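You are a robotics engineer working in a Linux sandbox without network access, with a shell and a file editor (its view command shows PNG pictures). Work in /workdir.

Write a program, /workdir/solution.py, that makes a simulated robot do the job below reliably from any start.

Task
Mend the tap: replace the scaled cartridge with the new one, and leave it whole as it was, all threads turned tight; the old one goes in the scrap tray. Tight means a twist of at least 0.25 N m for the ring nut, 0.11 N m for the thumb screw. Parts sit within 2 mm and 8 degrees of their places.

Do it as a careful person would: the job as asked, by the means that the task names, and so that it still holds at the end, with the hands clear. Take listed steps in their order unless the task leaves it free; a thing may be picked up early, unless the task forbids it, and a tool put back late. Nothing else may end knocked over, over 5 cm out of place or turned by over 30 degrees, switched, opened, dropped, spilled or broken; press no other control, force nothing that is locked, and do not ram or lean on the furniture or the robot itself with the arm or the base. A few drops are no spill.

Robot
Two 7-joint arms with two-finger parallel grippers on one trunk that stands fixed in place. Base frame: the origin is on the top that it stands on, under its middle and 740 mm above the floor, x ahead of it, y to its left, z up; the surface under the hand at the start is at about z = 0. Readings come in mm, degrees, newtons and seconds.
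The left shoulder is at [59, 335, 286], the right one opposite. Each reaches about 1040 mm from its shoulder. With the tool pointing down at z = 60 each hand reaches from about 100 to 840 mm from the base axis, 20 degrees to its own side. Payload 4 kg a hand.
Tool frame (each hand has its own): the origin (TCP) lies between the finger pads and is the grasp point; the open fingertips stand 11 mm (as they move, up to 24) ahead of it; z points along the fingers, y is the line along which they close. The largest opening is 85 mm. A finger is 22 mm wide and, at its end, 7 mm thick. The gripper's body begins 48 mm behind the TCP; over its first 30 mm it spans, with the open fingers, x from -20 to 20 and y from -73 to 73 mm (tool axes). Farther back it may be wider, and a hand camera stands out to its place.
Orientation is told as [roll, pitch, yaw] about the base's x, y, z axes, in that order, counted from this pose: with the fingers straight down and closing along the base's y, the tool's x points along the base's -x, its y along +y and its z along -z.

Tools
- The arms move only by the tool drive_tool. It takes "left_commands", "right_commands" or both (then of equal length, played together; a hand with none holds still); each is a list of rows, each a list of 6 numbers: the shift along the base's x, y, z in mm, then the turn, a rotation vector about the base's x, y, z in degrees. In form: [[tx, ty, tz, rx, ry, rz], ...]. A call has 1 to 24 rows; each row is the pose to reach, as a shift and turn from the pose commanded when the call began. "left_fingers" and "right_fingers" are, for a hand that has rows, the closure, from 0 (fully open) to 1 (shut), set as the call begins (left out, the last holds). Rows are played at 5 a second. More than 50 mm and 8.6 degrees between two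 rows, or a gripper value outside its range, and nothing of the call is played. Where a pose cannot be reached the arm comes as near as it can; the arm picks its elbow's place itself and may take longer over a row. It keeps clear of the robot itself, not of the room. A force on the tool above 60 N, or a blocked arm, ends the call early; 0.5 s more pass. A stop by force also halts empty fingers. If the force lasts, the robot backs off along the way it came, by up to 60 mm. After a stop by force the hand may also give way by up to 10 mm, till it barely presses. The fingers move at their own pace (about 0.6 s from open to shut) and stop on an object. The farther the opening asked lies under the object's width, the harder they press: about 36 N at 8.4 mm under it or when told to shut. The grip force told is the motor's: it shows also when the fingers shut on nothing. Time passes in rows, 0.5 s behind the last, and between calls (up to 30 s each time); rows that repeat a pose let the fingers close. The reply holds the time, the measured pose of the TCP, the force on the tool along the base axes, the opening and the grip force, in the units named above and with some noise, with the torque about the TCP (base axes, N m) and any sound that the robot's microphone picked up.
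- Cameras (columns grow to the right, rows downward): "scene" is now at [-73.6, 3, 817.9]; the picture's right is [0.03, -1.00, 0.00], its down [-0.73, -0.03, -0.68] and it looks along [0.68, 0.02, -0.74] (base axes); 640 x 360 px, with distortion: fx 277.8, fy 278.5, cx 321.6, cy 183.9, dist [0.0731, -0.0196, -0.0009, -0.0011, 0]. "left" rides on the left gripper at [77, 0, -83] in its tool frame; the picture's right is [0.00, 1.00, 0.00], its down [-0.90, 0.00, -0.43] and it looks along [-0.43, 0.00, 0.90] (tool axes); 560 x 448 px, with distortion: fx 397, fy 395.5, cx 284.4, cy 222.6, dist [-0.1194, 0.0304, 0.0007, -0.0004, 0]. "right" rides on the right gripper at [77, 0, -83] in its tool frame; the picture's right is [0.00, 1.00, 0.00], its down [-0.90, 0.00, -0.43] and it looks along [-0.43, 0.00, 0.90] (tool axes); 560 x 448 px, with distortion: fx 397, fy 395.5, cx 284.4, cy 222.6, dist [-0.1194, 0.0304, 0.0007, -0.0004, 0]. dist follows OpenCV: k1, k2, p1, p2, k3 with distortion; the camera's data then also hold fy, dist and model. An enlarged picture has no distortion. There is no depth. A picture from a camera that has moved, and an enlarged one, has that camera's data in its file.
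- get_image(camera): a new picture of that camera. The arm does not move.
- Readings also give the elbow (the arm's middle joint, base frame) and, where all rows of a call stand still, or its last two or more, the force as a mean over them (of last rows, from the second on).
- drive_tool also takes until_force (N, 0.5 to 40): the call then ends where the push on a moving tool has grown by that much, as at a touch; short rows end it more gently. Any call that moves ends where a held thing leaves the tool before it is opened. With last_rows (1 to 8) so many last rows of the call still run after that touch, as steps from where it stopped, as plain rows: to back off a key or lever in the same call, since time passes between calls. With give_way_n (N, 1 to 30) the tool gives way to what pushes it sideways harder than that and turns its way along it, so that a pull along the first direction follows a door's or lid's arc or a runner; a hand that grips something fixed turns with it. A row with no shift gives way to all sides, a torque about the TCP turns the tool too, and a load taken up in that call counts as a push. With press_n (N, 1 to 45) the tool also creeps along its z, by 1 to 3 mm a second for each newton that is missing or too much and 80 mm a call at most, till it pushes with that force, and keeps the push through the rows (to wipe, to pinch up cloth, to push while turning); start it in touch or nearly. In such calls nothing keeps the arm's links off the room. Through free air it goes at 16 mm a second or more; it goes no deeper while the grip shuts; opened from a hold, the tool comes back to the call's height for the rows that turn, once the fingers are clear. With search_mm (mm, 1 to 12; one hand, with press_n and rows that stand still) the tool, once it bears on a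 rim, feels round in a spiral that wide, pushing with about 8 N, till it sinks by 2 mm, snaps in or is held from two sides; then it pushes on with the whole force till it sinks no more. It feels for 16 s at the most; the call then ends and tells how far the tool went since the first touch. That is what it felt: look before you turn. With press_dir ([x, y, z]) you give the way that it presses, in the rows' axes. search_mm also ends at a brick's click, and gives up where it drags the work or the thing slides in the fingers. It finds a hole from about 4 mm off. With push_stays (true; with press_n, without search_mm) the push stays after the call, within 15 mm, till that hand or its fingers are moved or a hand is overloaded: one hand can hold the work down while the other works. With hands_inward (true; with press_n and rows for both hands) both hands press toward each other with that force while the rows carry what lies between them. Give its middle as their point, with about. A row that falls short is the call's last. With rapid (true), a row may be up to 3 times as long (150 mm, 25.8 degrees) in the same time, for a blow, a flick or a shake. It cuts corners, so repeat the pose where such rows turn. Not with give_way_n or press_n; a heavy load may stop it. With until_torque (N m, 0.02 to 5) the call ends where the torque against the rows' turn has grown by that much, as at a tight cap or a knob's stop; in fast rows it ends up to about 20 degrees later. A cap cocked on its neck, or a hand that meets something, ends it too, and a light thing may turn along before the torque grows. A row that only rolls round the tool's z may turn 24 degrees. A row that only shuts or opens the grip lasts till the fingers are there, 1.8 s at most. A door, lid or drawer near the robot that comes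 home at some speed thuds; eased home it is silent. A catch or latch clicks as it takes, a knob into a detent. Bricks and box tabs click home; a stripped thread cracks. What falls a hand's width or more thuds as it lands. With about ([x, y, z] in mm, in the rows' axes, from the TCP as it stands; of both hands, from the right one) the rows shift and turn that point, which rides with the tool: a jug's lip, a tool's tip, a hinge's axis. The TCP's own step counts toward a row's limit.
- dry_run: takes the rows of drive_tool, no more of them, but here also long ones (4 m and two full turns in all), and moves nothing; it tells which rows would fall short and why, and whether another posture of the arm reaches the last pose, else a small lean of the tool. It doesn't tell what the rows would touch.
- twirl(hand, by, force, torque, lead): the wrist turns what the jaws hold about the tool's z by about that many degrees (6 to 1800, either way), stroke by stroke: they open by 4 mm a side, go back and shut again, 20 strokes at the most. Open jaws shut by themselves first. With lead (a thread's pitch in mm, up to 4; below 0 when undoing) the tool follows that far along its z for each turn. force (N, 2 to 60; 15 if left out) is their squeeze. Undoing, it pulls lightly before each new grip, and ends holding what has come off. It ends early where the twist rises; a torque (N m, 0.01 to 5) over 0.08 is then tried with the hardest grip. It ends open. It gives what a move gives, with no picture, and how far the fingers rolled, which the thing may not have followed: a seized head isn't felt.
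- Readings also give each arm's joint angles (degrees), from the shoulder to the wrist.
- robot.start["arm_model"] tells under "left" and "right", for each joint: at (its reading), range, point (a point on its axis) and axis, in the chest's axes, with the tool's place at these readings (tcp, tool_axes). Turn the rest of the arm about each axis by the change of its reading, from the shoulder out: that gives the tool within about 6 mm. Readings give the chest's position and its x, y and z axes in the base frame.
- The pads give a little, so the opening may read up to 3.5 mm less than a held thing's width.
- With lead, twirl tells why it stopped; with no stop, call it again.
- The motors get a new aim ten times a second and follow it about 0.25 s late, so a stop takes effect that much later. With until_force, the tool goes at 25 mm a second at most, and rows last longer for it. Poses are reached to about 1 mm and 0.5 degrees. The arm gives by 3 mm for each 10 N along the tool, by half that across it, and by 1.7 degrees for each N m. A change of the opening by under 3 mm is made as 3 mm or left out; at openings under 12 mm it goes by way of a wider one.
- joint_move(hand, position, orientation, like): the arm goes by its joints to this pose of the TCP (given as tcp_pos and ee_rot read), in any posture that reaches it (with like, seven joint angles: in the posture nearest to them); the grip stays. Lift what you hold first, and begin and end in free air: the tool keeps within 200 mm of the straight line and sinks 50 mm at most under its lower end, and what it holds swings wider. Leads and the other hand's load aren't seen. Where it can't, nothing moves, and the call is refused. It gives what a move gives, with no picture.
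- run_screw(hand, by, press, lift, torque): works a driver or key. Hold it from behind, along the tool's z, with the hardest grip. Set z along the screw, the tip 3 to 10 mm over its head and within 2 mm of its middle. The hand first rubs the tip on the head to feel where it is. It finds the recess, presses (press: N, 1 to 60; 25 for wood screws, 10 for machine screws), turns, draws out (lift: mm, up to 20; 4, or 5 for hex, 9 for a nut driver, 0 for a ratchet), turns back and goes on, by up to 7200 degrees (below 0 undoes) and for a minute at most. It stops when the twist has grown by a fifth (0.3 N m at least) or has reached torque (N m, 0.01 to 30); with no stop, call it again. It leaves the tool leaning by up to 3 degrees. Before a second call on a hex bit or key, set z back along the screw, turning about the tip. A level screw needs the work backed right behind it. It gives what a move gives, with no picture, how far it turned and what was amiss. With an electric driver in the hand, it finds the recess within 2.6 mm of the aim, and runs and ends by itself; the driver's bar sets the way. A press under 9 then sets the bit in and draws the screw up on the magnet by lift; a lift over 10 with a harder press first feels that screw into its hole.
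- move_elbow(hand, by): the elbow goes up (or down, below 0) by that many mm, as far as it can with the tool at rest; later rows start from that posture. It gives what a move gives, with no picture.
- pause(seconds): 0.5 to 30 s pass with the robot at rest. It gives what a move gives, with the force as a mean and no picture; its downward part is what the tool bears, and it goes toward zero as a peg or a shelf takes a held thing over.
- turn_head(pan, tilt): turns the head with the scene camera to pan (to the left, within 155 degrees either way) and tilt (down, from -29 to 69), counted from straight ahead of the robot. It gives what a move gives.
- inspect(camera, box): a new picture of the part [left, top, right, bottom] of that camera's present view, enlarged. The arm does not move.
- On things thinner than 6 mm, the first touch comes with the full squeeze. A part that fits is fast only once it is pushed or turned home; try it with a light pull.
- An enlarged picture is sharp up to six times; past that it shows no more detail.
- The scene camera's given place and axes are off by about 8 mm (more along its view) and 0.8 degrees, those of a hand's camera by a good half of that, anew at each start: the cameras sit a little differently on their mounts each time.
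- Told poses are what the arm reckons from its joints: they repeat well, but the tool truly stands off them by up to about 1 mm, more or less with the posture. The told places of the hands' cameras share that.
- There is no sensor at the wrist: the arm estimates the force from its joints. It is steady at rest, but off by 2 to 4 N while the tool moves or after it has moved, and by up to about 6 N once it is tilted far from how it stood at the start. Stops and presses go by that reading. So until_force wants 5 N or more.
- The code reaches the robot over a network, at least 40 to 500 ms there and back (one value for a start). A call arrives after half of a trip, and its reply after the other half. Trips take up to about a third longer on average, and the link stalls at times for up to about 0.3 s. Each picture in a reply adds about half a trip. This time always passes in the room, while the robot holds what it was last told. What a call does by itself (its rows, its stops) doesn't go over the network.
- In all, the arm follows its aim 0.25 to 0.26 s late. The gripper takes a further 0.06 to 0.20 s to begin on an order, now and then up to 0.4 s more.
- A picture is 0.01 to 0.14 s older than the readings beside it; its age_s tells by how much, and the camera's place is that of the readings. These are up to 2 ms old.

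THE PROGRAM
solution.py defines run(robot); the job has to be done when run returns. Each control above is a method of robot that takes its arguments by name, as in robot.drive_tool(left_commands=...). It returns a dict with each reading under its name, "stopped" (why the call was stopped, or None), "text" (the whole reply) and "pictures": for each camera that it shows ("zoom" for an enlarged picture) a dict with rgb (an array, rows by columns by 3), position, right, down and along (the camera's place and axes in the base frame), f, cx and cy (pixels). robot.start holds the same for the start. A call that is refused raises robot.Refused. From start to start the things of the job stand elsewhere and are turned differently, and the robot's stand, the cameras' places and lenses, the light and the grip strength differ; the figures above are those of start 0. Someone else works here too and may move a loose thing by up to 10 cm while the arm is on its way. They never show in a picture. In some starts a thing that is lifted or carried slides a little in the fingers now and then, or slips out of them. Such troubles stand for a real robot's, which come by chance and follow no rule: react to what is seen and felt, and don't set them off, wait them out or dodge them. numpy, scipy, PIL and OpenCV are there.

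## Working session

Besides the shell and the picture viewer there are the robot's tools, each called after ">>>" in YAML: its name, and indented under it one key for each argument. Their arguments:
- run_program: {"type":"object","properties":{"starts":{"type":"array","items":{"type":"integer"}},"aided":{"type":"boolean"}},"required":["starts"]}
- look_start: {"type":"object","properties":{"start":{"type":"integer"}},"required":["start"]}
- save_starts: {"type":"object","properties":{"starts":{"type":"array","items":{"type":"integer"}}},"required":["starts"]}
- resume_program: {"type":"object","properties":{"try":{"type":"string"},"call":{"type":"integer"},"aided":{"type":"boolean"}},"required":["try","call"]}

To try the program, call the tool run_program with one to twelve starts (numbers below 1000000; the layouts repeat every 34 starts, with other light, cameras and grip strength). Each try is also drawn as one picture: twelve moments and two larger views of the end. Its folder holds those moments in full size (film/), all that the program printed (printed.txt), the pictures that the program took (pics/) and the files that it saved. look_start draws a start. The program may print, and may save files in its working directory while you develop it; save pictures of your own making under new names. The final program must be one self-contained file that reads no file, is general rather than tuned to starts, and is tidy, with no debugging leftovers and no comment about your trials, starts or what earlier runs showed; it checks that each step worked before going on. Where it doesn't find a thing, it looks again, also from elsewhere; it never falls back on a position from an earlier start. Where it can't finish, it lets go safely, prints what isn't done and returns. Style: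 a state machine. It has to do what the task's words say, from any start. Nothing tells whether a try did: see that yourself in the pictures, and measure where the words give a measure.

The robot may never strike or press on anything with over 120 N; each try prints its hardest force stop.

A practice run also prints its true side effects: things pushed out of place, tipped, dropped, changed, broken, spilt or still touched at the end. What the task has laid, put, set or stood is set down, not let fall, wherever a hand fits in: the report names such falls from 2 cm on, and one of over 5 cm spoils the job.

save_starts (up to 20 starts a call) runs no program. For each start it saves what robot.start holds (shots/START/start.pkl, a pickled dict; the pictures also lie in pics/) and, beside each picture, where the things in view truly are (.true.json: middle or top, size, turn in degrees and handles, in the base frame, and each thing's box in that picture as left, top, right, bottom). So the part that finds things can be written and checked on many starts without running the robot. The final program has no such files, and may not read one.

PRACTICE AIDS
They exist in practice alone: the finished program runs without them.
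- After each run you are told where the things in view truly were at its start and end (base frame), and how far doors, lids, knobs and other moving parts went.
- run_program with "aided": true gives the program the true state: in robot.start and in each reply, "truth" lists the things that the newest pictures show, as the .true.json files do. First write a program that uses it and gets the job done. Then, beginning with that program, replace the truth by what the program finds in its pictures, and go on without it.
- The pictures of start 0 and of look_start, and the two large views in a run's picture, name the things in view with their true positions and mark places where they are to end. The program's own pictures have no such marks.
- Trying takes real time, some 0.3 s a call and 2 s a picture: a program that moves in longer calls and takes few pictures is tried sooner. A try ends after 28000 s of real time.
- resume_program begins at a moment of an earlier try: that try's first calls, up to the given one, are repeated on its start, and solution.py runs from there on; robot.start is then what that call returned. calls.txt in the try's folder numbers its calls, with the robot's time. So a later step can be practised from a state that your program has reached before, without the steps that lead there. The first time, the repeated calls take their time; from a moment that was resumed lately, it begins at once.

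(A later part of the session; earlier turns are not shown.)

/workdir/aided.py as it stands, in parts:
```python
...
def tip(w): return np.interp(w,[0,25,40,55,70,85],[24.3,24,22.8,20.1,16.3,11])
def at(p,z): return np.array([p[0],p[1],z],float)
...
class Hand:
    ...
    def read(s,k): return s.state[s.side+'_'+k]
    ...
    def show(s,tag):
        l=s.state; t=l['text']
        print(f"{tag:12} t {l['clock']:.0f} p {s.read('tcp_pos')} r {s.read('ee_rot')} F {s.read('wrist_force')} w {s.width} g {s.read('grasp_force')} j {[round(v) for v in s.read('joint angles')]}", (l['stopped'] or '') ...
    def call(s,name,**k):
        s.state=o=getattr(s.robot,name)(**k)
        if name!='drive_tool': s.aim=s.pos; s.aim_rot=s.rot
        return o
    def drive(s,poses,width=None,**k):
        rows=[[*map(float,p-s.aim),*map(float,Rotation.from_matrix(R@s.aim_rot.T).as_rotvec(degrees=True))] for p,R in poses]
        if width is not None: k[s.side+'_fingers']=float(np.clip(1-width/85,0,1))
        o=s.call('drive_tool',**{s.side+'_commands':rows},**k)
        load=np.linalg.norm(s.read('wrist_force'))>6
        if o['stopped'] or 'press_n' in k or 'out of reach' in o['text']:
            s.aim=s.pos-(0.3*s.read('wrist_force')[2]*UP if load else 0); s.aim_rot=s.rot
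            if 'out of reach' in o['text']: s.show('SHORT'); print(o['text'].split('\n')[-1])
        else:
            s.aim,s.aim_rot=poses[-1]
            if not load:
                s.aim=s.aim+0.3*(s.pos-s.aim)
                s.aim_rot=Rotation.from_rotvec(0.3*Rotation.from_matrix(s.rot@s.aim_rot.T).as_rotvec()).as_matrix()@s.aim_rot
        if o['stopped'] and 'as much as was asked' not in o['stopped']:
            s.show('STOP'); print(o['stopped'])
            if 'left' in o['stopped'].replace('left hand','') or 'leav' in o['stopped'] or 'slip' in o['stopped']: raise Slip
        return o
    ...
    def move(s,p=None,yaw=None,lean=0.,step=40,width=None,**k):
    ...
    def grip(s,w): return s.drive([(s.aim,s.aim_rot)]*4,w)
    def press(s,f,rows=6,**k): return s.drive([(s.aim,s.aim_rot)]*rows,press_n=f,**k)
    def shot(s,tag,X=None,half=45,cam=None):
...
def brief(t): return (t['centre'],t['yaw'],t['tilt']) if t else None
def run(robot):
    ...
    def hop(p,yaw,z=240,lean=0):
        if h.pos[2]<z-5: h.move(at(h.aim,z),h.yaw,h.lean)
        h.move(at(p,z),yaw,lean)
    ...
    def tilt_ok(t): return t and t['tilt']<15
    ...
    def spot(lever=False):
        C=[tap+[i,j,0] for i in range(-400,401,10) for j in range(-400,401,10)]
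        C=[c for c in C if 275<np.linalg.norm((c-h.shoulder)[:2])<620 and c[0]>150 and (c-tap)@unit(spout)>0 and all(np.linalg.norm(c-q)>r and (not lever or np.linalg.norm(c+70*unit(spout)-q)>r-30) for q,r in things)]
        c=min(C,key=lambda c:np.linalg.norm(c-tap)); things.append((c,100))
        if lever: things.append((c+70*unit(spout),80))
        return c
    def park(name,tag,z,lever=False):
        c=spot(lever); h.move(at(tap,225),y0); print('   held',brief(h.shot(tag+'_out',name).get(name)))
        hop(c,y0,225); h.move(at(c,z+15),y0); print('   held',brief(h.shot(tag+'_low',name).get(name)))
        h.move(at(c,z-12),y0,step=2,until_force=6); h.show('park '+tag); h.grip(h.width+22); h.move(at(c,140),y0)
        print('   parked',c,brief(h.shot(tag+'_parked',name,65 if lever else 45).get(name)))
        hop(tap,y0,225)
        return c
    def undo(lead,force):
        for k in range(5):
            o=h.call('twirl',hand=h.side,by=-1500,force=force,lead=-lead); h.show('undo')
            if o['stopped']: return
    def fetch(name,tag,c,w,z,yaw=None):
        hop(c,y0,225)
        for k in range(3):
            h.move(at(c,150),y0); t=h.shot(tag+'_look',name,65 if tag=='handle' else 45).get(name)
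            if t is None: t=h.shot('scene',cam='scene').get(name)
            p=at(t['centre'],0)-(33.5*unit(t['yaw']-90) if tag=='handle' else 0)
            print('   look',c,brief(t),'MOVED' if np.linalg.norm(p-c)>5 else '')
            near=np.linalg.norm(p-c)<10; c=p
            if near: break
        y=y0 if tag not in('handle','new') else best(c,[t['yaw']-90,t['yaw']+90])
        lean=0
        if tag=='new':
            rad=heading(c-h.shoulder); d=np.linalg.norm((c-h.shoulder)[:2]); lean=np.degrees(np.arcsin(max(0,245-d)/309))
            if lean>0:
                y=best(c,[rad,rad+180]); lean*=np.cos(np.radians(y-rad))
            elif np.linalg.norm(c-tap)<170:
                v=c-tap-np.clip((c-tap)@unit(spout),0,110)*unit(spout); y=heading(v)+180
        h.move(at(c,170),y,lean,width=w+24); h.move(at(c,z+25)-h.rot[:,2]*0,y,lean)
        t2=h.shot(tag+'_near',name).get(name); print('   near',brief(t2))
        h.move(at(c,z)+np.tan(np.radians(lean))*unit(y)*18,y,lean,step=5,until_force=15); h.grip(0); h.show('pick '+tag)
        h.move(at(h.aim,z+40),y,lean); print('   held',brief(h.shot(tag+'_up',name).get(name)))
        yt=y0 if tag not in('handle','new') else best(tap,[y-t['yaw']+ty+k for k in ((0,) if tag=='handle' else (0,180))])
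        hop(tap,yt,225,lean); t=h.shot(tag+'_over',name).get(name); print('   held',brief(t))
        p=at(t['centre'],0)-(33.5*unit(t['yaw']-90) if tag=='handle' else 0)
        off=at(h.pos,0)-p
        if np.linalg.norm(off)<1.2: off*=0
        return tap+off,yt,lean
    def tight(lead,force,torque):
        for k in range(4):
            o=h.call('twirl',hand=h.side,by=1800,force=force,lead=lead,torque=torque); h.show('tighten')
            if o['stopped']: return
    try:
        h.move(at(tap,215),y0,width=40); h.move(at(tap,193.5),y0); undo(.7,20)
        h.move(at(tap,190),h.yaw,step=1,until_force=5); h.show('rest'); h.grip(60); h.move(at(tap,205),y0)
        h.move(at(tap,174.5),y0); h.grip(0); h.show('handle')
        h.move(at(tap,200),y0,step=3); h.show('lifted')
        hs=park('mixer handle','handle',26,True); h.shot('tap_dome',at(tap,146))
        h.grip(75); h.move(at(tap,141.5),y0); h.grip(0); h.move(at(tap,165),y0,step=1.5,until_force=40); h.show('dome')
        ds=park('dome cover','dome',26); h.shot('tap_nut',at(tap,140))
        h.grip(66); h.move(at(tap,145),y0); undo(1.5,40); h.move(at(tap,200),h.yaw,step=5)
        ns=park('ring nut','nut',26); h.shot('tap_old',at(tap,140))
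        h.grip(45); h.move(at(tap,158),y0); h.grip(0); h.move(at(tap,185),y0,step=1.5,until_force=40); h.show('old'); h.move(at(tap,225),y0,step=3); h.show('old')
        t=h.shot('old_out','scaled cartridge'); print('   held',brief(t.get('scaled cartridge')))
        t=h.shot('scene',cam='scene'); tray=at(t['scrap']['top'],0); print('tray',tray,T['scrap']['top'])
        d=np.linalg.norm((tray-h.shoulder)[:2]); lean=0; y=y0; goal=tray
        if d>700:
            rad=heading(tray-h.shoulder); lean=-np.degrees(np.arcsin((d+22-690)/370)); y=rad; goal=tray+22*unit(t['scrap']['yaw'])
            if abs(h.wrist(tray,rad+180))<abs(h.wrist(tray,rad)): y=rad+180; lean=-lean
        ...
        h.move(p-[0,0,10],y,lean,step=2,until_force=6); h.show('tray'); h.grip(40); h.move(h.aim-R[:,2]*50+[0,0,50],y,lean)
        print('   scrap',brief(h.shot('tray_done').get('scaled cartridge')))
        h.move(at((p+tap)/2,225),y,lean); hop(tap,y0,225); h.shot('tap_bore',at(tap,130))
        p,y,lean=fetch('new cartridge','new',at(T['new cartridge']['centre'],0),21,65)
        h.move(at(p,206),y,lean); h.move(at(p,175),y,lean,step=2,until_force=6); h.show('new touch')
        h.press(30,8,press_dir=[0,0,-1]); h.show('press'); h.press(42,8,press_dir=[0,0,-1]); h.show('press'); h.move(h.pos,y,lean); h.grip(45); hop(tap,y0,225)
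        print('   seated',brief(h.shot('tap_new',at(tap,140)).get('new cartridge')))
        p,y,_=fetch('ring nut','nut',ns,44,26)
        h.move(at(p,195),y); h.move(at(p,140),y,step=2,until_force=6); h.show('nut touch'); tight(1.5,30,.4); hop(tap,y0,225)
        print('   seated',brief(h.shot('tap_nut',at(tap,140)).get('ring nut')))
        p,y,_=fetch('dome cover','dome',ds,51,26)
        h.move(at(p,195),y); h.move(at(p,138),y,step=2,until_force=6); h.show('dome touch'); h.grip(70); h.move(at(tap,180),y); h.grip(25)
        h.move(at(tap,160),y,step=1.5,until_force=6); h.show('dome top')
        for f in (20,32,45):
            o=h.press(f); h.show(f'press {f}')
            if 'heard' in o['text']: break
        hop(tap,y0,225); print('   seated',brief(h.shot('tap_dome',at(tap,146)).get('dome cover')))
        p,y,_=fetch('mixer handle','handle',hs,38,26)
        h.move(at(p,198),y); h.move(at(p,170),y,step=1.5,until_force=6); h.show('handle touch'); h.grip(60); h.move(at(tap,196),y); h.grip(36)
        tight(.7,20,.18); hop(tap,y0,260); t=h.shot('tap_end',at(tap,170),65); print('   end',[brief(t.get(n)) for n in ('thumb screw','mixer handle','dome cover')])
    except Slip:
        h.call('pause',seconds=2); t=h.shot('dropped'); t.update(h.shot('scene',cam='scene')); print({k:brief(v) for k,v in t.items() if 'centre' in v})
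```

>>> run_program:
  starts: [2]
  aided: true

```text
start 2: the program ran to its end; ended at 667 s after 162 calls; force stops 1, the hardest at 91 N; side effects: mt nut on the floor; picture: runs/016_start2/film.png
truly, at the start (base frame, mm): new cartridge middle [230.0, 345.0, 36.0], turned -113.0 degrees; mixer handle middle [347.0, 250.0, 162.0], turned -90.0 degrees; dome cover middle [380.0, 250.0, 131.0], turned -90.0 degrees; thumb screw middle [380.0, 250.0, 169.0], turned -90.0 degrees; scrap top [350.0, -40.0, 4.0], turned -90.0 degrees; scrap tray middle [350.0, -40.0, 15.0], turned -90.0 degrees; cartridge holder middle [350.0, 465.0, 9.0], turned -90.0 degrees; tap leaflet middle [665.0, 145.0, 133.0], turned -97.0 degrees
truly, at the end (base frame, mm): new cartridge middle [381.0, 249.0, 129.0], turned -90.0 degrees; mixer handle middle [238.0, 120.0, 13.0], turned -90.0 degrees; ring nut middle [231.0, -2633.0, -730.0], turned -70.0 degrees; dome cover middle [220.0, 30.0, 15.0], turned -90.0 degrees; thumb screw middle [271.0, 120.0, 20.0], turned 60.0 degrees; scaled cartridge middle [313.0, 560.0, 15.0], turned 111.0 degrees; scrap top [350.0, -40.0, 4.0], turned -90.0 degrees; cartridge holder middle [350.0, 465.0, 9.0], turned -90.0 degrees; tap leaflet middle [665.0, 145.0, 133.0], turned -97.0 degrees; scrap tray middle [350.0, -40.0, 15.0], turned -90.0 degrees
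0.2, 0.3, -180.0] F [-1.4, 1.3, 0.0] w 0.0 g 31.1 j [66, 41, 21, 101, -20, 42, -34]   
   scrap ([316.0, 565.0, 16.0], 113.0, 88)
   look [230. 345.   0.] ([230.0, 345.0, 36.0], -113.0, 0) 
   near ([230.0, 345.0, 36.0], -113.0, 0)
pick new     t 599 p [234.4, 345.4, 64.7] r [0.0, -14.0, -176.4] F [-2.8, 1.7, 0.2] w 20.8 g 38.9 j [-2, 24, 4, 142, -2, 28, 4]   
   held ([231.0, 345.0, 76.0], -113.0, 0)
   held ([377.0, 248.0, 195.0], -90.0, 0)
new touch    t 608 p [383.4, 251.5, 184.3] r [-0.2, -14.0, -153.8] F [-2.2, 0.7, 2.2] w 20.8 g 39.1 j [7, 20, 1, 108, -9, 64, -28] stopped in row 14 (left hand): the force on the tool changed by as muc  
press        t 610 p [384.4, 251.1, 162.5] r [-0.1, -13.9, -153.8] F [-2.5, 0.8, 16.4] w 20.8 g 38.5 j [7, 23, 1, 110, -9, 60, -27]   
press        t 612 p [384.7, 251.3, 157.4] r [0.0, -13.8, -153.8] F [-8.5, 3.0, 41.3] w 20.8 g 38.4 j [7, 23, 1, 110, -9, 59, -27]   
   seated ([381.0, 249.0, 129.0], -90.0, 0)
   look [260. 530.   0.] ([330.0, 571.0, 22.0], -67.0, 94) MOVED
   look [330. 571.   0.] ([330.0, 571.0, 22.0], -67.0, 94) 
   near ([330.0, 571.0, 22.0], -67.0, 94)
pick nut     t 629 p [329.8, 570.9, 25.9] r [0.0, 0.1, 179.9] F [-3.0, 1.2, 1.2] w 46.8 g 38.7 j [-32, 36, 13, 123, -21, 23, 62]   
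   held ([330.0, 571.0, 62.0], -67.0, 94)
   held ([381.0, 250.0, 220.0], -67.0, 94)
nut touch    t 637 p [380.8, 250.2, 190.1] r [0.1, 0.1, 179.9] F [-3.3, 0.0, 2.2] w 46.8 g 38.7 j [14, 12, 1, 117, 0, 51, -13] stopped in row 5 (left hand): the force on the tool changed by as much  
tighten      t 663 p [379.7, 250.4, 188.1] r [-0.1, -0.3, 109.8] F [-2.4, 0.5, 0.3] w 0.0 g 28.8 j [-25, 18, -49, 116, 18, 53, 37] the grip shut on nothing heard: thud, thud, thud
s 250.0
STOP         t 664 p [379.6, 250.0, 224.6] r [-0.2, -0.3, 109.8] F [-2.6, 1.4, -2.2] w 0.0 g 29.0 j [-28, 15, -51, 112, 14, 59, 41] stopped in row 2 (left hand): the held thing left the tool; the comman  
stopped in row 2 (left hand): the held thing left the tool; the commanded pose is now the measured one
{'new cartridge': ([381.0, 249.0, 129.0], -90.0, 0), 'mixer handle': ([238.0, 120.0, 13.0], -90.0, 0), 'ring nut': ([231.0, -2633.0, -730.0], -70.0, 180), 'dome cover': ([220.0, 30.0, 15.0], -90.0, 0), 'thumb screw': ([271.0, 120.0, 20.0], 60.0, 0), 'scaled cartridge': ([313.0, 560.0, 15.0], 111.0, 90), 'cartridge holder': ([350.0, 465.0, 9.0], -90.0, 0), 'tap leaflet': ([665.0, 145.0, 133.0], -97.0, 0), 'scrap tray': ([350.0, -40.0, 15.0], -90.0, 0)}
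```

```bash
cd /workdir; cat runs/016_start2/printed.txt | cut -c1-230
```

```text
yaw -180.0
cal          t 25 p [379.8, 250.0, 225.1] r [0.1, -0.2, -179.8] F [-2.1, 1.3, 0.5] w 85.3 g 0.0 j [9, 9, -5, 113, 1, 58, -15]   
undo         t 92 p [380.1, 249.7, 194.8] r [0.4, -0.8, -30.1] F [0.0, -0.2, -0.5] w 29.6 g 0.0 j [29, 11, 18, 118, -4, 51, -159]   -691.0
undo         t 159 p [379.8, 249.5, 196.0] r [1.0, -0.8, -30.4] F [-1.7, 0.8, -0.4] w 29.6 g 0.2 j [29, 10, 17, 118, -3, 51, -160]   -720.0
undo         t 177 p [379.2, 249.1, 201.1] r [0.7, -0.7, -30.5] F [-2.2, 1.1, -3.0] w 20.0 g 39.1 j [29, 10, 17, 117, -3, 52, -160] it has come off its thread and is still held  -180.0
rest         t 180 p [379.9, 249.7, 196.5] r [0.0, -0.1, -30.4] F [-2.0, 0.2, -0.4] w 20.0 g 38.8 j [28, 11, 17, 117, -4, 52, -159] stopped in row 9 (left hand): the force on the tool changed by as much  
handle       t 189 p [379.7, 249.8, 174.3] r [0.0, -0.2, -179.9] F [-1.7, -0.7, 0.6] w 38.0 g 38.6 j [10, 14, -4, 119, 1, 48, -15]   
lifted       t 191 p [379.7, 250.1, 200.2] r [0.0, -0.2, -179.9] F [-1.5, 0.2, -2.4] w 38.0 g 38.7 j [10, 11, -4, 116, 1, 53, -15]   
   held ([346.0, 250.0, 211.0], -90.0, 4)
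   held ([237.0, 121.0, 26.0], -90.0, 4)
park handle  t 199 p [269.9, 119.7, 26.3] r [0.1, 0.1, -180.0] F [-0.8, 0.2, 1.4] w 38.0 g 38.8 j [40, 32, -7, 134, 15, 14, -60] stopped in row 9 (left hand): the force on the tool changed by as much  
   parked [270. 120.   0.] ([238.0, 120.0, 13.0], -90.0, 0)
dome         t 214 p [380.2, 249.9, 165.3] r [0.2, 0.3, -180.0] F [-1.8, 0.6, -2.8] w 50.7 g 38.9 j [10, 14, -5, 120, 2, 45, -16]  heard: pop 
   held ([380.0, 250.0, 215.0], -90.0, 0)
   held ([220.0, 30.0, 30.0], -90.0, 0)
park dome    t 222 p [220.4, 29.7, 25.6] r [0.1, -0.1, -180.0] F [-2.1, 1.0, 2.1] w 50.7 g 38.4 j [53, 35, -11, 126, 19, 20, -80] stopped in row 10 (left hand): the force on the tool changed by as muc  
   parked [220.  30.   0.] ([220.0, 30.0, 15.0], -90.0, 0)
undo         t 296 p [379.7, 249.6, 148.2] r [-0.2, 0.1, 39.5] F [-0.8, -0.1, -1.6] w 66.3 g 0.1 j [71, 44, 90, 123, -49, 67, -176]   -760.0
undo         t 376 p [379.9, 249.7, 150.1] r [0.5, -0.2, -74.6] F [-2.2, 1.2, -0.1] w 66.0 g 0.0 j [64, 26, 66, 123, -31, 50, -84]   -608.0
undo         t 446 p [380.7, 250.5, 158.4] r [-0.5, -0.7, 43.5] F [-2.0, 0.1, 0.2] w 66.0 g 0.0 j [72, 48, 97, 123, -51, 73, -176]   -661.0
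undo         t 515 p [380.0, 250.3, 161.5] r [0.5, 0.2, -121.2] F [-2.5, 1.1, -1.7] w 65.3 g 0.1 j [48, 17, 43, 122, -16, 46, -55]   -368.0
undo         t 541 p [379.4, 249.4, 167.0] r [0.3, -0.9, -40.6] F [-2.0, -0.6, 0.3] w 20.8 g 38.7 j [63, 21, 63, 122, -25, 50, -124] the grip shut on nothing  -67.0
   held ([379.0, 250.0, 186.0], -12.0, 0)
STOP         t 552 p [261.8, 531.9, 73.4] r [0.2, -0.2, -180.0] F [-2.5, -0.4, -0.9] w 20.8 g 38.6 j [-12, 27, 43, 135, -39, 30, 87] stopped in row 6 (left hand): the force on the tool passed its limit a  
stopped in row 6 (left hand): the force on the tool passed its limit at 91 N (the readings are from after the stop); the commanded pose is now the measured one
   held ([262.0, 532.0, 36.0], -13.0, 2)
park nut     t 554 p [262.1, 531.8, 73.4] r [0.2, -0.2, -180.0] F [-2.9, -1.8, 0.1] w 20.8 g 38.9 j [-12, 27, 43, 135, -39, 30, 87] stopped in row 3 (left hand): the force on the tool changed by as much  
   parked [260. 530.   0.] ([330.0, 571.0, 22.0], -67.0, 94)
old          t 569 p [379.8, 249.8, 184.9] r [0.1, -0.1, -180.0] F [-1.6, 1.0, -0.7] w 0.0 g 31.6 j [42, 13, 35, 119, -10, 51, -2]   
old          t 573 p [379.9, 249.4, 225.1] r [0.1, 0.0, -180.0] F [-2.4, 0.7, -2.0] w 0.0 g 31.3 j [44, 9, 35, 114, -6, 58, -6]   
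   held None
tray [350. -40.   0.] [350.0, -40.0, 4.0]
tray         t 581 p [350.2, -39.9, 58.7] r [-0.2, 0.3, -180.0] F [-1.4, 1.3, 0.0] w 0.0 g 31.1 j [66, 41, 21, 101, -20, 42, -34]   
   scrap ([316.0, 565.0, 16.0], 113.0, 88)
   look [230. 345.   0.] ([230.0, 345.0, 36.0], -113.0, 0) 
   near ([230.0, 345.0, 36.0], -113.0, 0)
pick new     t 599 p [234.4, 345.4, 64.7] r [0.0, -14.0, -176.4] F [-2.8, 1.7, 0.2] w 20.8 g 38.9 j [-2, 24, 4, 142, -2, 28, 4]   
   held ([231.0, 345.0, 76.0], -113.0, 0)
   held ([377.0, 248.0, 195.0], -90.0, 0)
new touch    t 608 p [383.4, 251.5, 184.3] r [-0.2, -14.0, -153.8] F [-2.2, 0.7, 2.2] w 20.8 g 39.1 j [7, 20, 1, 108, -9, 64, -28] stopped in row 14 (left hand): the force on the tool changed by as muc  
press        t 610 p [384.4, 251.1, 162.5] r [-0.1, -13.9, -153.8] F [-2.5, 0.8, 16.4] w 20.8 g 38.5 j [7, 23, 1, 110, -9, 60, -27]   
press        t 612 p [384.7, 251.3, 157.4] r [0.0, -13.8, -153.8] F [-8.5, 3.0, 41.3] w 20.8 g 38.4 j [7, 23, 1, 110, -9, 59, -27]   
   seated ([381.0, 249.0, 129.0], -90.0, 0)
   look [260. 530.   0.] ([330.0, 571.0, 22.0], -67.0, 94) MOVED
   look [330. 571.   0.] ([330.0, 571.0, 22.0], -67.0, 94) 
   near ([330.0, 571.0, 22.0], -67.0, 94)
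pick nut     t 629 p [329.8, 570.9, 25.9] r [0.0, 0.1, 179.9] F [-3.0, 1.2, 1.2] w 46.8 g 38.7 j [-32, 36, 13, 123, -21, 23, 62]   
   held ([330.0, 571.0, 62.0], -67.0, 94)
   held ([381.0, 250.0, 220.0], -67.0, 94)
nut touch    t 637 p [380.8, 250.2, 190.1] r [0.1, 0.1, 179.9] F [-3.3, 0.0, 2.2] w 46.8 g 38.7 j [14, 12, 1, 117, 0, 51, -13] stopped in row 5 (left hand): the force on the tool changed by as much  
tighten      t 663 p [379.7, 250.4, 188.1] r [-0.1, -0.3, 109.8] F [-2.4, 0.5, 0.3] w 0.0 g 28.8 j [-25, 18, -49, 116, 18, 53, 37] the grip shut on nothing heard: thud, thud, thud
s 250.0
STOP         t 664 p [379.6, 250.0, 224.6] r [-0.2, -0.3, 109.8] F [-2.6, 1.4, -2.2] w 0.0 g 29.0 j [-28, 15, -51, 112, 14, 59, 41] stopped in row 2 (left hand): the held thing left the tool; the comman  
stopped in row 2 (left hand): the held thing left the tool; the commanded pose is now the measured one
{'new cartridge': ([381.0, 249.0, 129.0], -90.0, 0), 'mixer handle': ([238.0, 120.0, 13.0], -90.0, 0), 'ring nut': ([231.0, -2633.0, -730.0], -70.0, 180), 'dome cover': ([220.0, 30.0, 15.0], -90.0, 0), 'thumb screw': ([271.0, 120.
```

```bash
cd /workdir; python3 - <<'E'
s=open('aided.py').read()
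s=s.replace('''    def press(s,''','''    def roll(s,turn,width,sink=0.,**k):
        n=int(np.ceil(abs(turn)/23)); p=s.aim-sink*UP; R=s.aim_rot
        poses=[(s.aim,R)]*4+[(p,R)]+[(p,Rotation.from_euler('z',turn*i/n,degrees=True).as_matrix()@R) for i in range(1,n+1)]
        return s.drive(poses,width,**k)
    def press(s,''')
a=s.index('    def undo(lead'); b=s.index('    def fetch(')
s=s[:a]+'''    ymid=h.yaw+h.sign*h.read('joint angles')[6]; print('mid',ymid)
    def undo(name,w,z,turns):
        h.move(at(tap,z),ymid-100)
        for k in range(14):
            h.roll(200,0); h.show('undo'); print(h.read('torque'))
            if (k+1)*200>=turns*360:
                o=h.move(at(tap,z+6),step=1.5,until_force=8); h.show('try')
                if not o['stopped']: return
                h.move(at(tap,z))
            h.roll(-200,w+10); h.move(at(tap,z),ymid-100)
        raise Slip
'''+s[b:]
a=s.index('    def tight(lead'); b=s.index('    try:\n')
s=s[:a]+'''    def tight(name,w,z,turns,torque):
        h.grip(w+10); h.move(at(tap,z),ymid+100)
        for k in range(int(turns*360/200)+2):
            h.roll(-200,0,1.); h.show('tighten'); print(h.read('torque'))
            h.roll(200,w+10); h.move(at(tap,z),ymid+100)
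            if k>=int(turns*360/200)-2 or k==0: print('   ',brief(h.shot('turn').get(name)))
        h.move(at(tap,z),ymid+30)
        o=h.call('twirl',hand=h.side,by=120,force=36,lead=0,torque=torque); h.show('twirl'); print('   ',brief(h.shot('turn').get(name)))
    def height(w,z):
        h.move(at(tap,z+tip(w)+6),y0); h.grip(w); h.move(at(tap,z+tip(w)-4),y0,step=1.5,until_force=5); a=h.pos[2]; h.press(8,4); print('height',z,a-tip(w),h.pos[2]-tip(w),h.read('wrist_force'))
        h.move(at(tap,z+tip(w)+8),y0)
'''+s[b:]
s=s.replace("h.move(at(tap,215),y0,width=40); h.move(at(tap,193.5),y0); undo(.7,20)","height(8,181); h.grip(34); undo('thumb screw',20,193.5,4.2)")
s=s.replace("h.grip(66); h.move(at(tap,145),y0); undo(1.5,40);","height(28,138); h.grip(60); undo('ring nut',44,143.5,3.2);")
s=s.replace("tight(1.5,30,.4); hop","tight('ring nut',44,144,3,.35); height(28,138); hop")
s=s.replace("h.grip(36)\n        tight(.7,20,.18);","h.grip(36)\n        tight('thumb screw',20,194,4,.15); height(8,181);")
s=s.replace("c=spot(lever); h.move(at(tap,225),y0);","assert abs(h.width-dict(handle=38,dome=51,nut=44)[tag])<2\n        c=spot(lever); h.move(at(tap,225),y0);")
s=s.replace("hop(c,y0,225); h.move(at(c,z+15),y0); print('   held',brief(h.shot(tag+'_low',name).get(name)))","hop(c,y0,225); h.move(at(c,z+25),y0); print('   held',brief(h.shot(tag+'_low').get(name)))")
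s=s.replace("        print('   parked'","        print('   parked'").replace("        y=y0 if tag not in","        if not tilt_ok(t): raise Slip\n        y=y0 if tag not in")
s=s.replace("        t2=h.shot(tag+'_near',name).get(name); print('   near',brief(t2))\n","")
s=s.replace("'left' in o['stopped'].replace('left hand','') or 'leav' in o['stopped'] or 'slip' in o['stopped']","'left the tool' in o['stopped']")
s=s.replace("except Slip:","except (Slip,AssertionError):")
open('aided.py','w').write(s)
E
cp aided.py solution.py
```

```text
(no output)
```

>>> run_program:
  starts: [2,3,12,26]
  aided: true

```text
start 2: the program crashed; ended at 449 s after 238 calls; force stops 0; side effects: none; picture: runs/017_start2/film.png
truly, at the start (base frame, mm): new cartridge middle [230.0, 345.0, 36.0], turned -113.0 degrees; mixer handle middle [347.0, 250.0, 162.0], turned -90.0 degrees; dome cover middle [380.0, 250.0, 131.0], turned -90.0 degrees; thumb screw middle [380.0, 250.0, 169.0], turned -90.0 degrees; scrap top [350.0, -40.0, 4.0], turned -90.0 degrees; scrap tray middle [350.0, -40.0, 15.0], turned -90.0 degrees; cartridge holder middle [350.0, 465.0, 9.0], turned -90.0 degrees; tap leaflet middle [665.0, 145.0, 133.0], turned -97.0 degrees
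truly, at the end (base frame, mm): new cartridge middle [381.0, 249.0, 129.0], turned -90.0 degrees; mixer handle middle [238.0, 120.0, 13.0], turned -90.0 degrees; ring nut middle [380.0, 250.0, 129.0], turned -60.0 degrees; dome cover middle [220.0, 30.0, 15.0], turned -90.0 degrees; thumb screw middle [271.0, 121.0, 20.0], turned 67.0 degrees; scaled cartridge middle [350.0, -40.0, 40.0], turned -90.0 degrees; scrap top [350.0, -40.0, 4.0], turned -90.0 degrees; scrap tray middle [350.0, -40.0, 15.0], turned -90.0 degrees
[-3.1, 0.6, 3.7] w 43.7 g 38.8 j [142, -69, 74, 123, 64, 91, 26]   
[0.07, -0.07, 0.39]
    ([380.0, 250.0, 129.0], -59.0, 0)
twirl        t 434 p [380.2, 249.6, 144.3] r [0.0, -0.1, 174.9] F [-2.1, -0.8, -0.4] w 65.3 g 0.1 j [138, -42, 98, 123, 49, 61, -61] the twist at the wrist rose to the torque asked for  55.0
    ([380.0, 250.0, 129.0], -60.0, 0)
height 138 137.74 137.74 [-3.3, 0.8, 8.8]
   seated ([380.0, 250.0, 129.0], -60.0, 0)
SHORT        t 446 p [230.5, 44.6, 225.1] r [0.0, -0.1, 180.0] F [-0.9, 0.9, -0.3] w 28.1 g 0.0 j [176, -31, 92, 115, 34, 68, -97]   
head pan, tilt: [10.9, 59.1]
SHORT        t 446 p [230.7, 44.8, 224.1] r [0.0, -0.1, -180.0] F [-1.6, -0.3, 0.6] w 28.1 g 0.2 j [176, -30, 94, 115, 33, 67, -96]   
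head pan, tilt: [10.9, 59.1]
   look [220.  30.   0.] ([220.0, 30.0, 15.0], -90.0, 0) 
SHORT        t 448 p [230.6, 45.0, 222.7] r [0.2, 0.0, -179.7] F [-1.0, 1.2, 0.2] w 75.1 g 0.0 j [175, -32, 92, 115, 35, 68, -98]   
head pan, tilt: [10.9, 59.1]
SHORT        t 449 p [230.6, 45.0, 221.7] r [0.3, 0.0, -179.7] F [-1.8, 1.1, 0.3] w 75.1 g 0.0 j [176, -30, 94, 115, 33, 66, -96]   
head pan, tilt: [10.9, 59.1]
SHORT        t 449 p [231.9, 44.2, 221.8] r [0.2, 0.0, -179.7] F [-3.0, 1.3, 0.2] w 75.1 g 0.0 j [176, -30, 94, 115, 33, 66, -96]   
head pan, tilt: [10.9, 59.1]
Traceback (most recent call last):
  File "solution.py", line 194, in run
    p,y,_=fetch('dome cover','dome',ds,51,26)
          ~~~~~^^^^^^^^^^^^^^^^^^^^^^^^^^^^^^
  File "solution.py", line 146, in fetch
    h.move(at(c,z)+np.tan(np.radians(lean))*unit(y)*18,y,lean,step=5,until_force=15); h.grip(0); h.show('pick '+tag)
    ~~~~~~^^^^^^^^^^^^^^^^^^^^^^^^^^^^^^^^^^^^^^^^^^^^^^^^^^^^^^^^^^^^^^^^^^^^^^^^^^
  File "solution.py", line 63, in move
    o=s.drive(poses[i:i+24],width,**k); width=None
  File "solution.py", line 34, in drive
    o=s.call('drive_tool',**{s.side+'_commands':rows},**k)
  File "solution.py", line 28, in call
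    s.state=o=getattr(s.robot,name)(**k)
              ~~~~~~~~~~~~~~~~~~~~~^^^^^
Refused: row 1 steps farther than a row can; nothing moved

start 3: the program crashed; ended at 318 s after 137 calls; force stops 0; side effects: mt worn is still touched; picture: runs/017_start3/film.png
truly, at the start (base frame, mm): new cartridge middle [556.0, -42.0, 36.0], turned -119.0 degrees; mixer handle middle [600.0, -3.0, 162.0], turned 0.0 degrees; dome cover middle [600.0, 30.0, 131.0], turned 0.0 degrees; thumb screw middle [600.0, 30.0, 169.0], turned 0.0 degrees; scrap top [890.0, 0.0, 4.0], turned 0.0 degrees; cartridge holder middle [385.0, 0.0, 9.0], turned 0.0 degrees
truly, at the end (base frame, mm): new cartridge middle [556.0, -42.0, 36.0], turned -119.0 degrees; mixer handle middle [472.0, -121.0, 13.0], turned 1.0 degrees; ring nut middle [662.0, -181.0, 10.0], turned 76.0 degrees; dome cover middle [561.0, -150.0, 15.0], turned 0.0 degrees; thumb screw middle [471.0, -87.0, 20.0], turned 178.0 degrees; scaled cartridge middle [602.0, 30.0, 140.0], turned -4.0 degrees; scrap top [890.0, 0.0, 4.0], turned 0.0 degrees; cartridge holder middle [385.0, 0.0, 9.0], turned 0.0 degrees; tap leaflet middle [684.0, 305.0, 133.0], turned -10.0 degrees; scrap tray middle [890.0, 0.0, 15.0], turned 0.0 degrees
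 276 p [599.1, 30.3, 146.9] r [0.0, 0.0, -44.1] F [-2.8, 3.7, -3.6] w 43.6 g 32.9 j [17, 63, -54, 48, 47, 85, 82]   
   held ([601.0, 29.0, 215.0], 76.0, 0)
   held ([661.0, -181.0, 40.0], 76.0, 0)
park nut     t 291 p [661.0, -180.4, 21.3] r [-0.1, -0.1, -90.0] F [-0.6, 1.6, -0.4] w 43.6 g 32.9 j [-4, 66, -44, 64, 45, 66, 50] stopped in row 20 (right hand): the force on the tool changed by as mu  
   parked [ 660. -180.    0.] ([662.0, -181.0, 10.0], 76.0, 0)
old          t 310 p [599.5, 29.5, 165.4] r [-0.8, 0.0, -90.0] F [2.7, 2.6, -17.0] w 20.8 g 33.1 j [20, 61, -46, 44, 39, 86, 40]   
STOP         t 314 p [599.5, 28.7, 170.0] r [-2.9, -0.8, -90.1] F [0.7, 1.6, -4.8] w 21.2 g 32.2 j [21, 62, -45, 39, 37, 90, 42] stopped in row 15 (right hand): the arm was blocked; the commanded pos  
stopped in row 15 (right hand): the arm was blocked; the commanded pose is now the measured one
old          t 314 p [599.5, 28.7, 170.0] r [-2.9, -0.8, -90.1] F [0.7, 1.6, -4.8] w 21.2 g 32.2 j [21, 62, -45, 39, 37, 90, 42] stopped in row 15 (right hand): the arm was blocked; the commanded pos  
   held ([600.0, 29.0, 139.0], -1.0, 4)
tray [890.   0.   0.] [890.0, 0.0, 4.0]
STOP         t 318 p [599.6, 21.5, 170.5] r [-8.7, 11.2, -128.0] F [0.5, 1.1, 0.4] w 20.8 g 32.5 j [8, 55, -46, 60, 26, 68, 8] stopped in row 8 (right hand): the arm was blocked; the commanded pose  
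stopped in row 8 (right hand): the arm was blocked; the commanded pose is now the measured one
Traceback (most recent call last):
  File "solution.py", line 183, in run
    h.move(at((p+tap)/2,225),y,lean); h.move(p+[0,0,60],y,lean); h.move(p+[0,0,15],y,lean); h.shot('tray_low')
                                      ~~~~~~^^^^^^^^^^^^^^^^^^^
  File "solution.py", line 63, in move
    o=s.drive(poses[i:i+24],width,**k); width=None
  File "solution.py", line 34, in drive
    o=s.call('drive_tool',**{s.side+'_commands':rows},**k)
  File "solution.py", line 28, in call
    s.state=o=getattr(s.robot,name)(**k)
              ~~~~~~~~~~~~~~~~~~~~~^^^^^
Refused: row 1 steps farther than a row can; nothing moved

start 12: the program ran to its end; ended at 612 s after 324 calls; force stops 0; side effects: none; picture: runs/017_start12/film.png
truly, at the start (base frame, mm): new cartridge middle [225.0, -174.0, 36.0], turned -175.0 degrees; mixer handle middle [500.0, -3.0, 162.0], turned 0.0 degrees; dome cover middle [500.0, 30.0, 131.0], turned 0.0 degrees; thumb screw middle [500.0, 30.0, 169.0], turned 0.0 degrees; scrap top [790.0, 0.0, 4.0], turned 0.0 degrees; tap leaflet middle [423.0, 288.0, 133.0], turned 6.0 degrees; cartridge holder middle [285.0, 0.0, 9.0], turned 0.0 degrees
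truly, at the end (base frame, mm): new cartridge middle [499.0, 30.0, 129.0], turned -175.0 degrees; mixer handle middle [502.0, -4.0, 160.0], turned 5.0 degrees; ring nut middle [505.0, -201.0, 10.0], turned 63.0 degrees; dome cover middle [500.0, 30.0, 131.0], turned 7.0 degrees; thumb screw middle [363.0, -250.0, 12.0], turned 57.0 degrees; scaled cartridge middle [820.0, 4.0, 39.0], turned -65.0 degrees; scrap top [790.0, 0.0, 4.0], turned 0.0 degrees; tap leaflet middle [423.0, 288.0, 133.0], turned 6.0 degrees; cartridge holder middle [285.0, 0.0, 9.0], turned 0.0 degrees; scrap tray middle [790.0, 0.0, 15.0], turned 0.0 degrees
3 g 1.6 j [12, 57, -66, 70, 51, 82, 18]  heard: snap 
   seated ([500.0, 30.0, 131.0], 7.0, 0)
   look [370. -80.   0.] ([370.0, -112.0, 13.0], 0.0, 0) 
pick handle  t 481 p [369.5, -79.0, 25.5] r [0.0, 0.2, -90.0] F [-0.2, 0.5, -0.4] w 38.1 g 30.7 j [2, 55, -58, 114, 64, 50, -7]   
   held ([369.0, -112.0, 53.0], 0.0, 0)
   held ([500.0, -3.0, 211.0], 0.0, 0)
handle touch t 490 p [501.1, 29.3, 180.0] r [0.1, -0.1, -90.0] F [-0.8, -0.6, -1.4] w 38.1 g 30.5 j [12, 56, -65, 69, 50, 83, 19] stopped in row 16 (right hand): the force on the tool changed by as mu  
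tighten      t 503 p [499.6, 31.1, 193.7] r [-0.1, 0.2, 128.5] F [-0.5, -1.3, -1.3] w 0.0 g 23.3 j [71, 56, 75, 71, -54, 89, -56]   
[0.36, -0.07, 0.06]
    ([363.0, -250.0, 12.0], 57.0, 180)
tighten      t 514 p [499.9, 30.3, 193.6] r [-0.1, -0.1, 128.5] F [-0.8, 0.2, 1.6] w 0.0 g 25.4 j [71, 56, 76, 71, -54, 89, -56]   
[0.21, -0.16, -0.06]
tighten      t 525 p [500.0, 31.2, 193.8] r [-0.3, 0.0, 128.6] F [-1.2, 1.1, -0.5] w 0.0 g 24.8 j [71, 56, 75, 71, -54, 89, -56]   
[0.12, -0.1, 0.05]
tighten      t 535 p [499.5, 30.9, 193.7] r [0.0, 0.1, 128.2] F [-0.3, 0.1, -0.3] w 0.0 g 25.2 j [71, 56, 76, 71, -54, 89, -57]   
[0.21, -0.18, 0.07]
tighten      t 546 p [500.6, 28.8, 192.9] r [0.0, 0.0, 128.6] F [-1.2, 1.0, 1.6] w 0.0 g 20.9 j [70, 56, 75, 71, -54, 89, -56]   
[0.05, -0.2, 0.08]
tighten      t 557 p [499.4, 30.0, 193.6] r [-0.2, -0.1, 128.3] F [-1.7, -0.4, -0.3] w 0.0 g 25.6 j [71, 56, 75, 71, -54, 89, -56]   
[0.26, -0.27, 0.02]
    ([363.0, -250.0, 12.0], 57.0, 180)
tighten      t 568 p [499.1, 31.1, 193.6] r [-0.3, -0.2, 128.5] F [0.3, -0.5, 1.2] w 0.0 g 24.5 j [71, 56, 76, 71, -54, 89, -56]   
[0.4, -0.03, 0.05]
    ([363.0, -250.0, 12.0], 57.0, 180)
tighten      t 579 p [500.0, 29.2, 192.7] r [-0.2, -0.1, 128.3] F [-1.0, 0.7, 0.4] w 0.0 g 24.9 j [71, 56, 76, 71, -54, 89, -56]   
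[0.19, -0.15, 0.01]
    ([363.0, -250.0, 12.0], 57.0, 180)
tighten      t 590 p [500.0, 29.3, 192.8] r [0.0, -0.1, 128.5] F [-1.6, 0.3, 0.2] w 0.0 g 24.8 j [70, 56, 75, 71, -54, 89, -56]   
[0.2, -0.14, 0.05]
    ([363.0, -250.0, 12.0], 57.0, 180)
twirl        t 602 p [499.5, 30.2, 193.9] r [-0.2, -0.2, -101.7] F [-1.7, -0.7, -1.2] w 0.0 g 24.8 j [13, 54, -63, 67, 46, 83, 10] the jaws are shut, and hold nothing  0.0
    ([363.0, -250.0, 12.0], 57.0, 180)
height 181 177.096 168.49599999999998 [-2.4, -1.8, 6.7]
   end [([363.0, -250.0, 12.0], 57.0, 180), ([502.0, -4.0, 160.0], 5.0, 4), ([500.0, 30.0, 131.0], 7.0, 0)]

start 26: the program ran to its end; ended at 650 s after 324 calls; force stops 0; side effects: none; picture: runs/017_start26/film.png
truly, at the start (base frame, mm): new cartridge middle [274.0, -213.0, 36.0], turned 90.0 degrees; mixer handle middle [347.0, -250.0, 162.0], turned -90.0 degrees; dome cover middle [380.0, -250.0, 131.0], turned -90.0 degrees; thumb screw middle [380.0, -250.0, 169.0], turned -90.0 degrees; scrap top [350.0, -540.0, 4.0], turned -90.0 degrees; cartridge holder middle [350.0, -35.0, 9.0], turned -90.0 degrees; scrap tray middle [350.0, -540.0, 15.0], turned -90.0 degrees; tap leaflet middle [626.0, -156.0, 133.0], turned -80.0 degrees
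truly, at the end (base frame, mm): new cartridge middle [380.0, -250.0, 128.0], turned 90.0 degrees; mixer handle middle [347.0, -251.0, 162.0], turned -87.0 degrees; dome cover middle [380.0, -250.0, 131.0], turned -90.0 degrees; thumb screw middle [380.0, -250.0, 169.0], turned 8.0 degrees; scaled cartridge middle [351.0, -540.0, 40.0], turned -90.0 degrees; scrap top [350.0, -540.0, 4.0], turned -90.0 degrees; tap leaflet middle [626.0, -156.0, 133.0], turned -80.0 degrees; cartridge holder middle [350.0, -35.0, 9.0], turned -90.0 degrees; scrap tray middle [350.0, -540.0, 15.0], turned -90.0 degrees
ted ([380.0, -250.0, 131.0], -90.0, 0)
   look [ 250. -120.    0.] ([218.0, -120.0, 13.0], -90.0, 0) 
pick handle  t 510 p [251.7, -120.3, 25.9] r [0.0, -0.1, -179.9] F [0.0, -0.8, -0.1] w 38.0 g 33.0 j [28, 35, -26, 136, 51, 18, -99]   
   held ([218.0, -121.0, 53.0], -90.0, 0)
   held ([346.0, -250.0, 212.0], -91.0, 0)
handle touch t 520 p [380.8, -249.9, 174.8] r [-0.1, -0.1, 179.7] F [-0.3, 0.3, 1.3] w 38.0 g 32.6 j [-26, 21, -50, 117, 20, 51, -36] stopped in row 18 (right hand): the force on the tool changed by as mu  
tighten      t 536 p [380.4, -250.0, 193.2] r [-0.2, -0.1, 87.9] F [-0.5, -1.6, 1.2] w 19.6 g 32.9 j [67, 19, 68, 119, -22, 56, -79]   
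[0.31, -0.36, -0.03]
    ([380.0, -250.0, 171.0], -130.0, 0)
tighten      t 546 p [380.4, -250.0, 193.3] r [-0.2, -0.2, 88.1] F [1.1, -0.8, -0.3] w 19.6 g 32.7 j [67, 19, 68, 119, -22, 56, -79]   
[0.1, -0.21, 0.07]
tighten      t 556 p [380.3, -250.1, 193.3] r [-0.3, 0.0, 87.7] F [1.4, -2.3, 0.0] w 19.6 g 32.5 j [67, 19, 68, 119, -22, 56, -80]   
[0.52, -0.25, 0.09]
tighten      t 566 p [380.4, -250.3, 193.3] r [-0.4, 0.0, 88.0] F [0.1, -2.8, 3.5] w 19.6 g 32.8 j [67, 19, 68, 119, -22, 55, -80]   
[0.17, -0.3, 0.14]
tighten      t 577 p [380.5, -250.4, 193.3] r [-0.4, -0.2, 87.7] F [1.2, -2.4, 5.0] w 19.6 g 33.1 j [67, 19, 68, 119, -22, 56, -80]   
[0.17, 0.16, 0.14]
tighten      t 587 p [380.2, -250.4, 192.6] r [-0.3, 0.0, 87.7] F [1.9, -2.4, 0.8] w 20.0 g 33.2 j [67, 19, 68, 119, -22, 56, -80]   
[0.21, -0.05, 0.08]
    ([380.0, -250.0, 169.0], -53.0, 0)
tighten      t 597 p [380.3, -250.5, 192.9] r [-0.3, 0.2, 87.8] F [0.4, -3.0, 0.8] w 20.0 g 33.0 j [68, 19, 69, 119, -22, 56, -80]   
[0.22, -0.29, 0.14]
    ([380.0, -250.0, 169.0], 107.0, 0)
tighten      t 608 p [380.4, -249.0, 193.5] r [-0.3, -0.4, 88.3] F [1.9, 0.2, -0.6] w 20.0 g 32.8 j [67, 19, 68, 119, -22, 56, -79]   
[0.15, -0.07, 0.32]
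    ([380.0, -250.0, 169.0], 37.0, 0)
tighten      t 618 p [380.4, -249.7, 193.3] r [-0.2, -0.3, 88.0] F [1.7, -0.8, 1.1] w 19.6 g 32.4 j [67, 19, 68, 119, -22, 56, -79]   
[0.13, -0.04, 0.29]
    ([380.0, -250.0, 169.0], 8.0, 0)
twirl        t 639 p [380.5, -250.2, 193.5] r [-0.2, 0.1, -143.2] F [0.0, -2.0, -0.5] w 29.6 g 0.0 j [-33, 22, -61, 116, 23, 55, -2] the twist at the wrist rose to the torque asked for  1.0
    ([380.0, -250.0, 169.0], 8.0, 0)
height 181 181.196 181.196 [-2.3, -1.6, 8.3]
   end [([380.0, -250.0, 169.0], 8.0, 0), ([347.0, -251.0, 162.0], -87.0, 0), ([380.0, -250.0, 131.0], -90.0, 0)]
```

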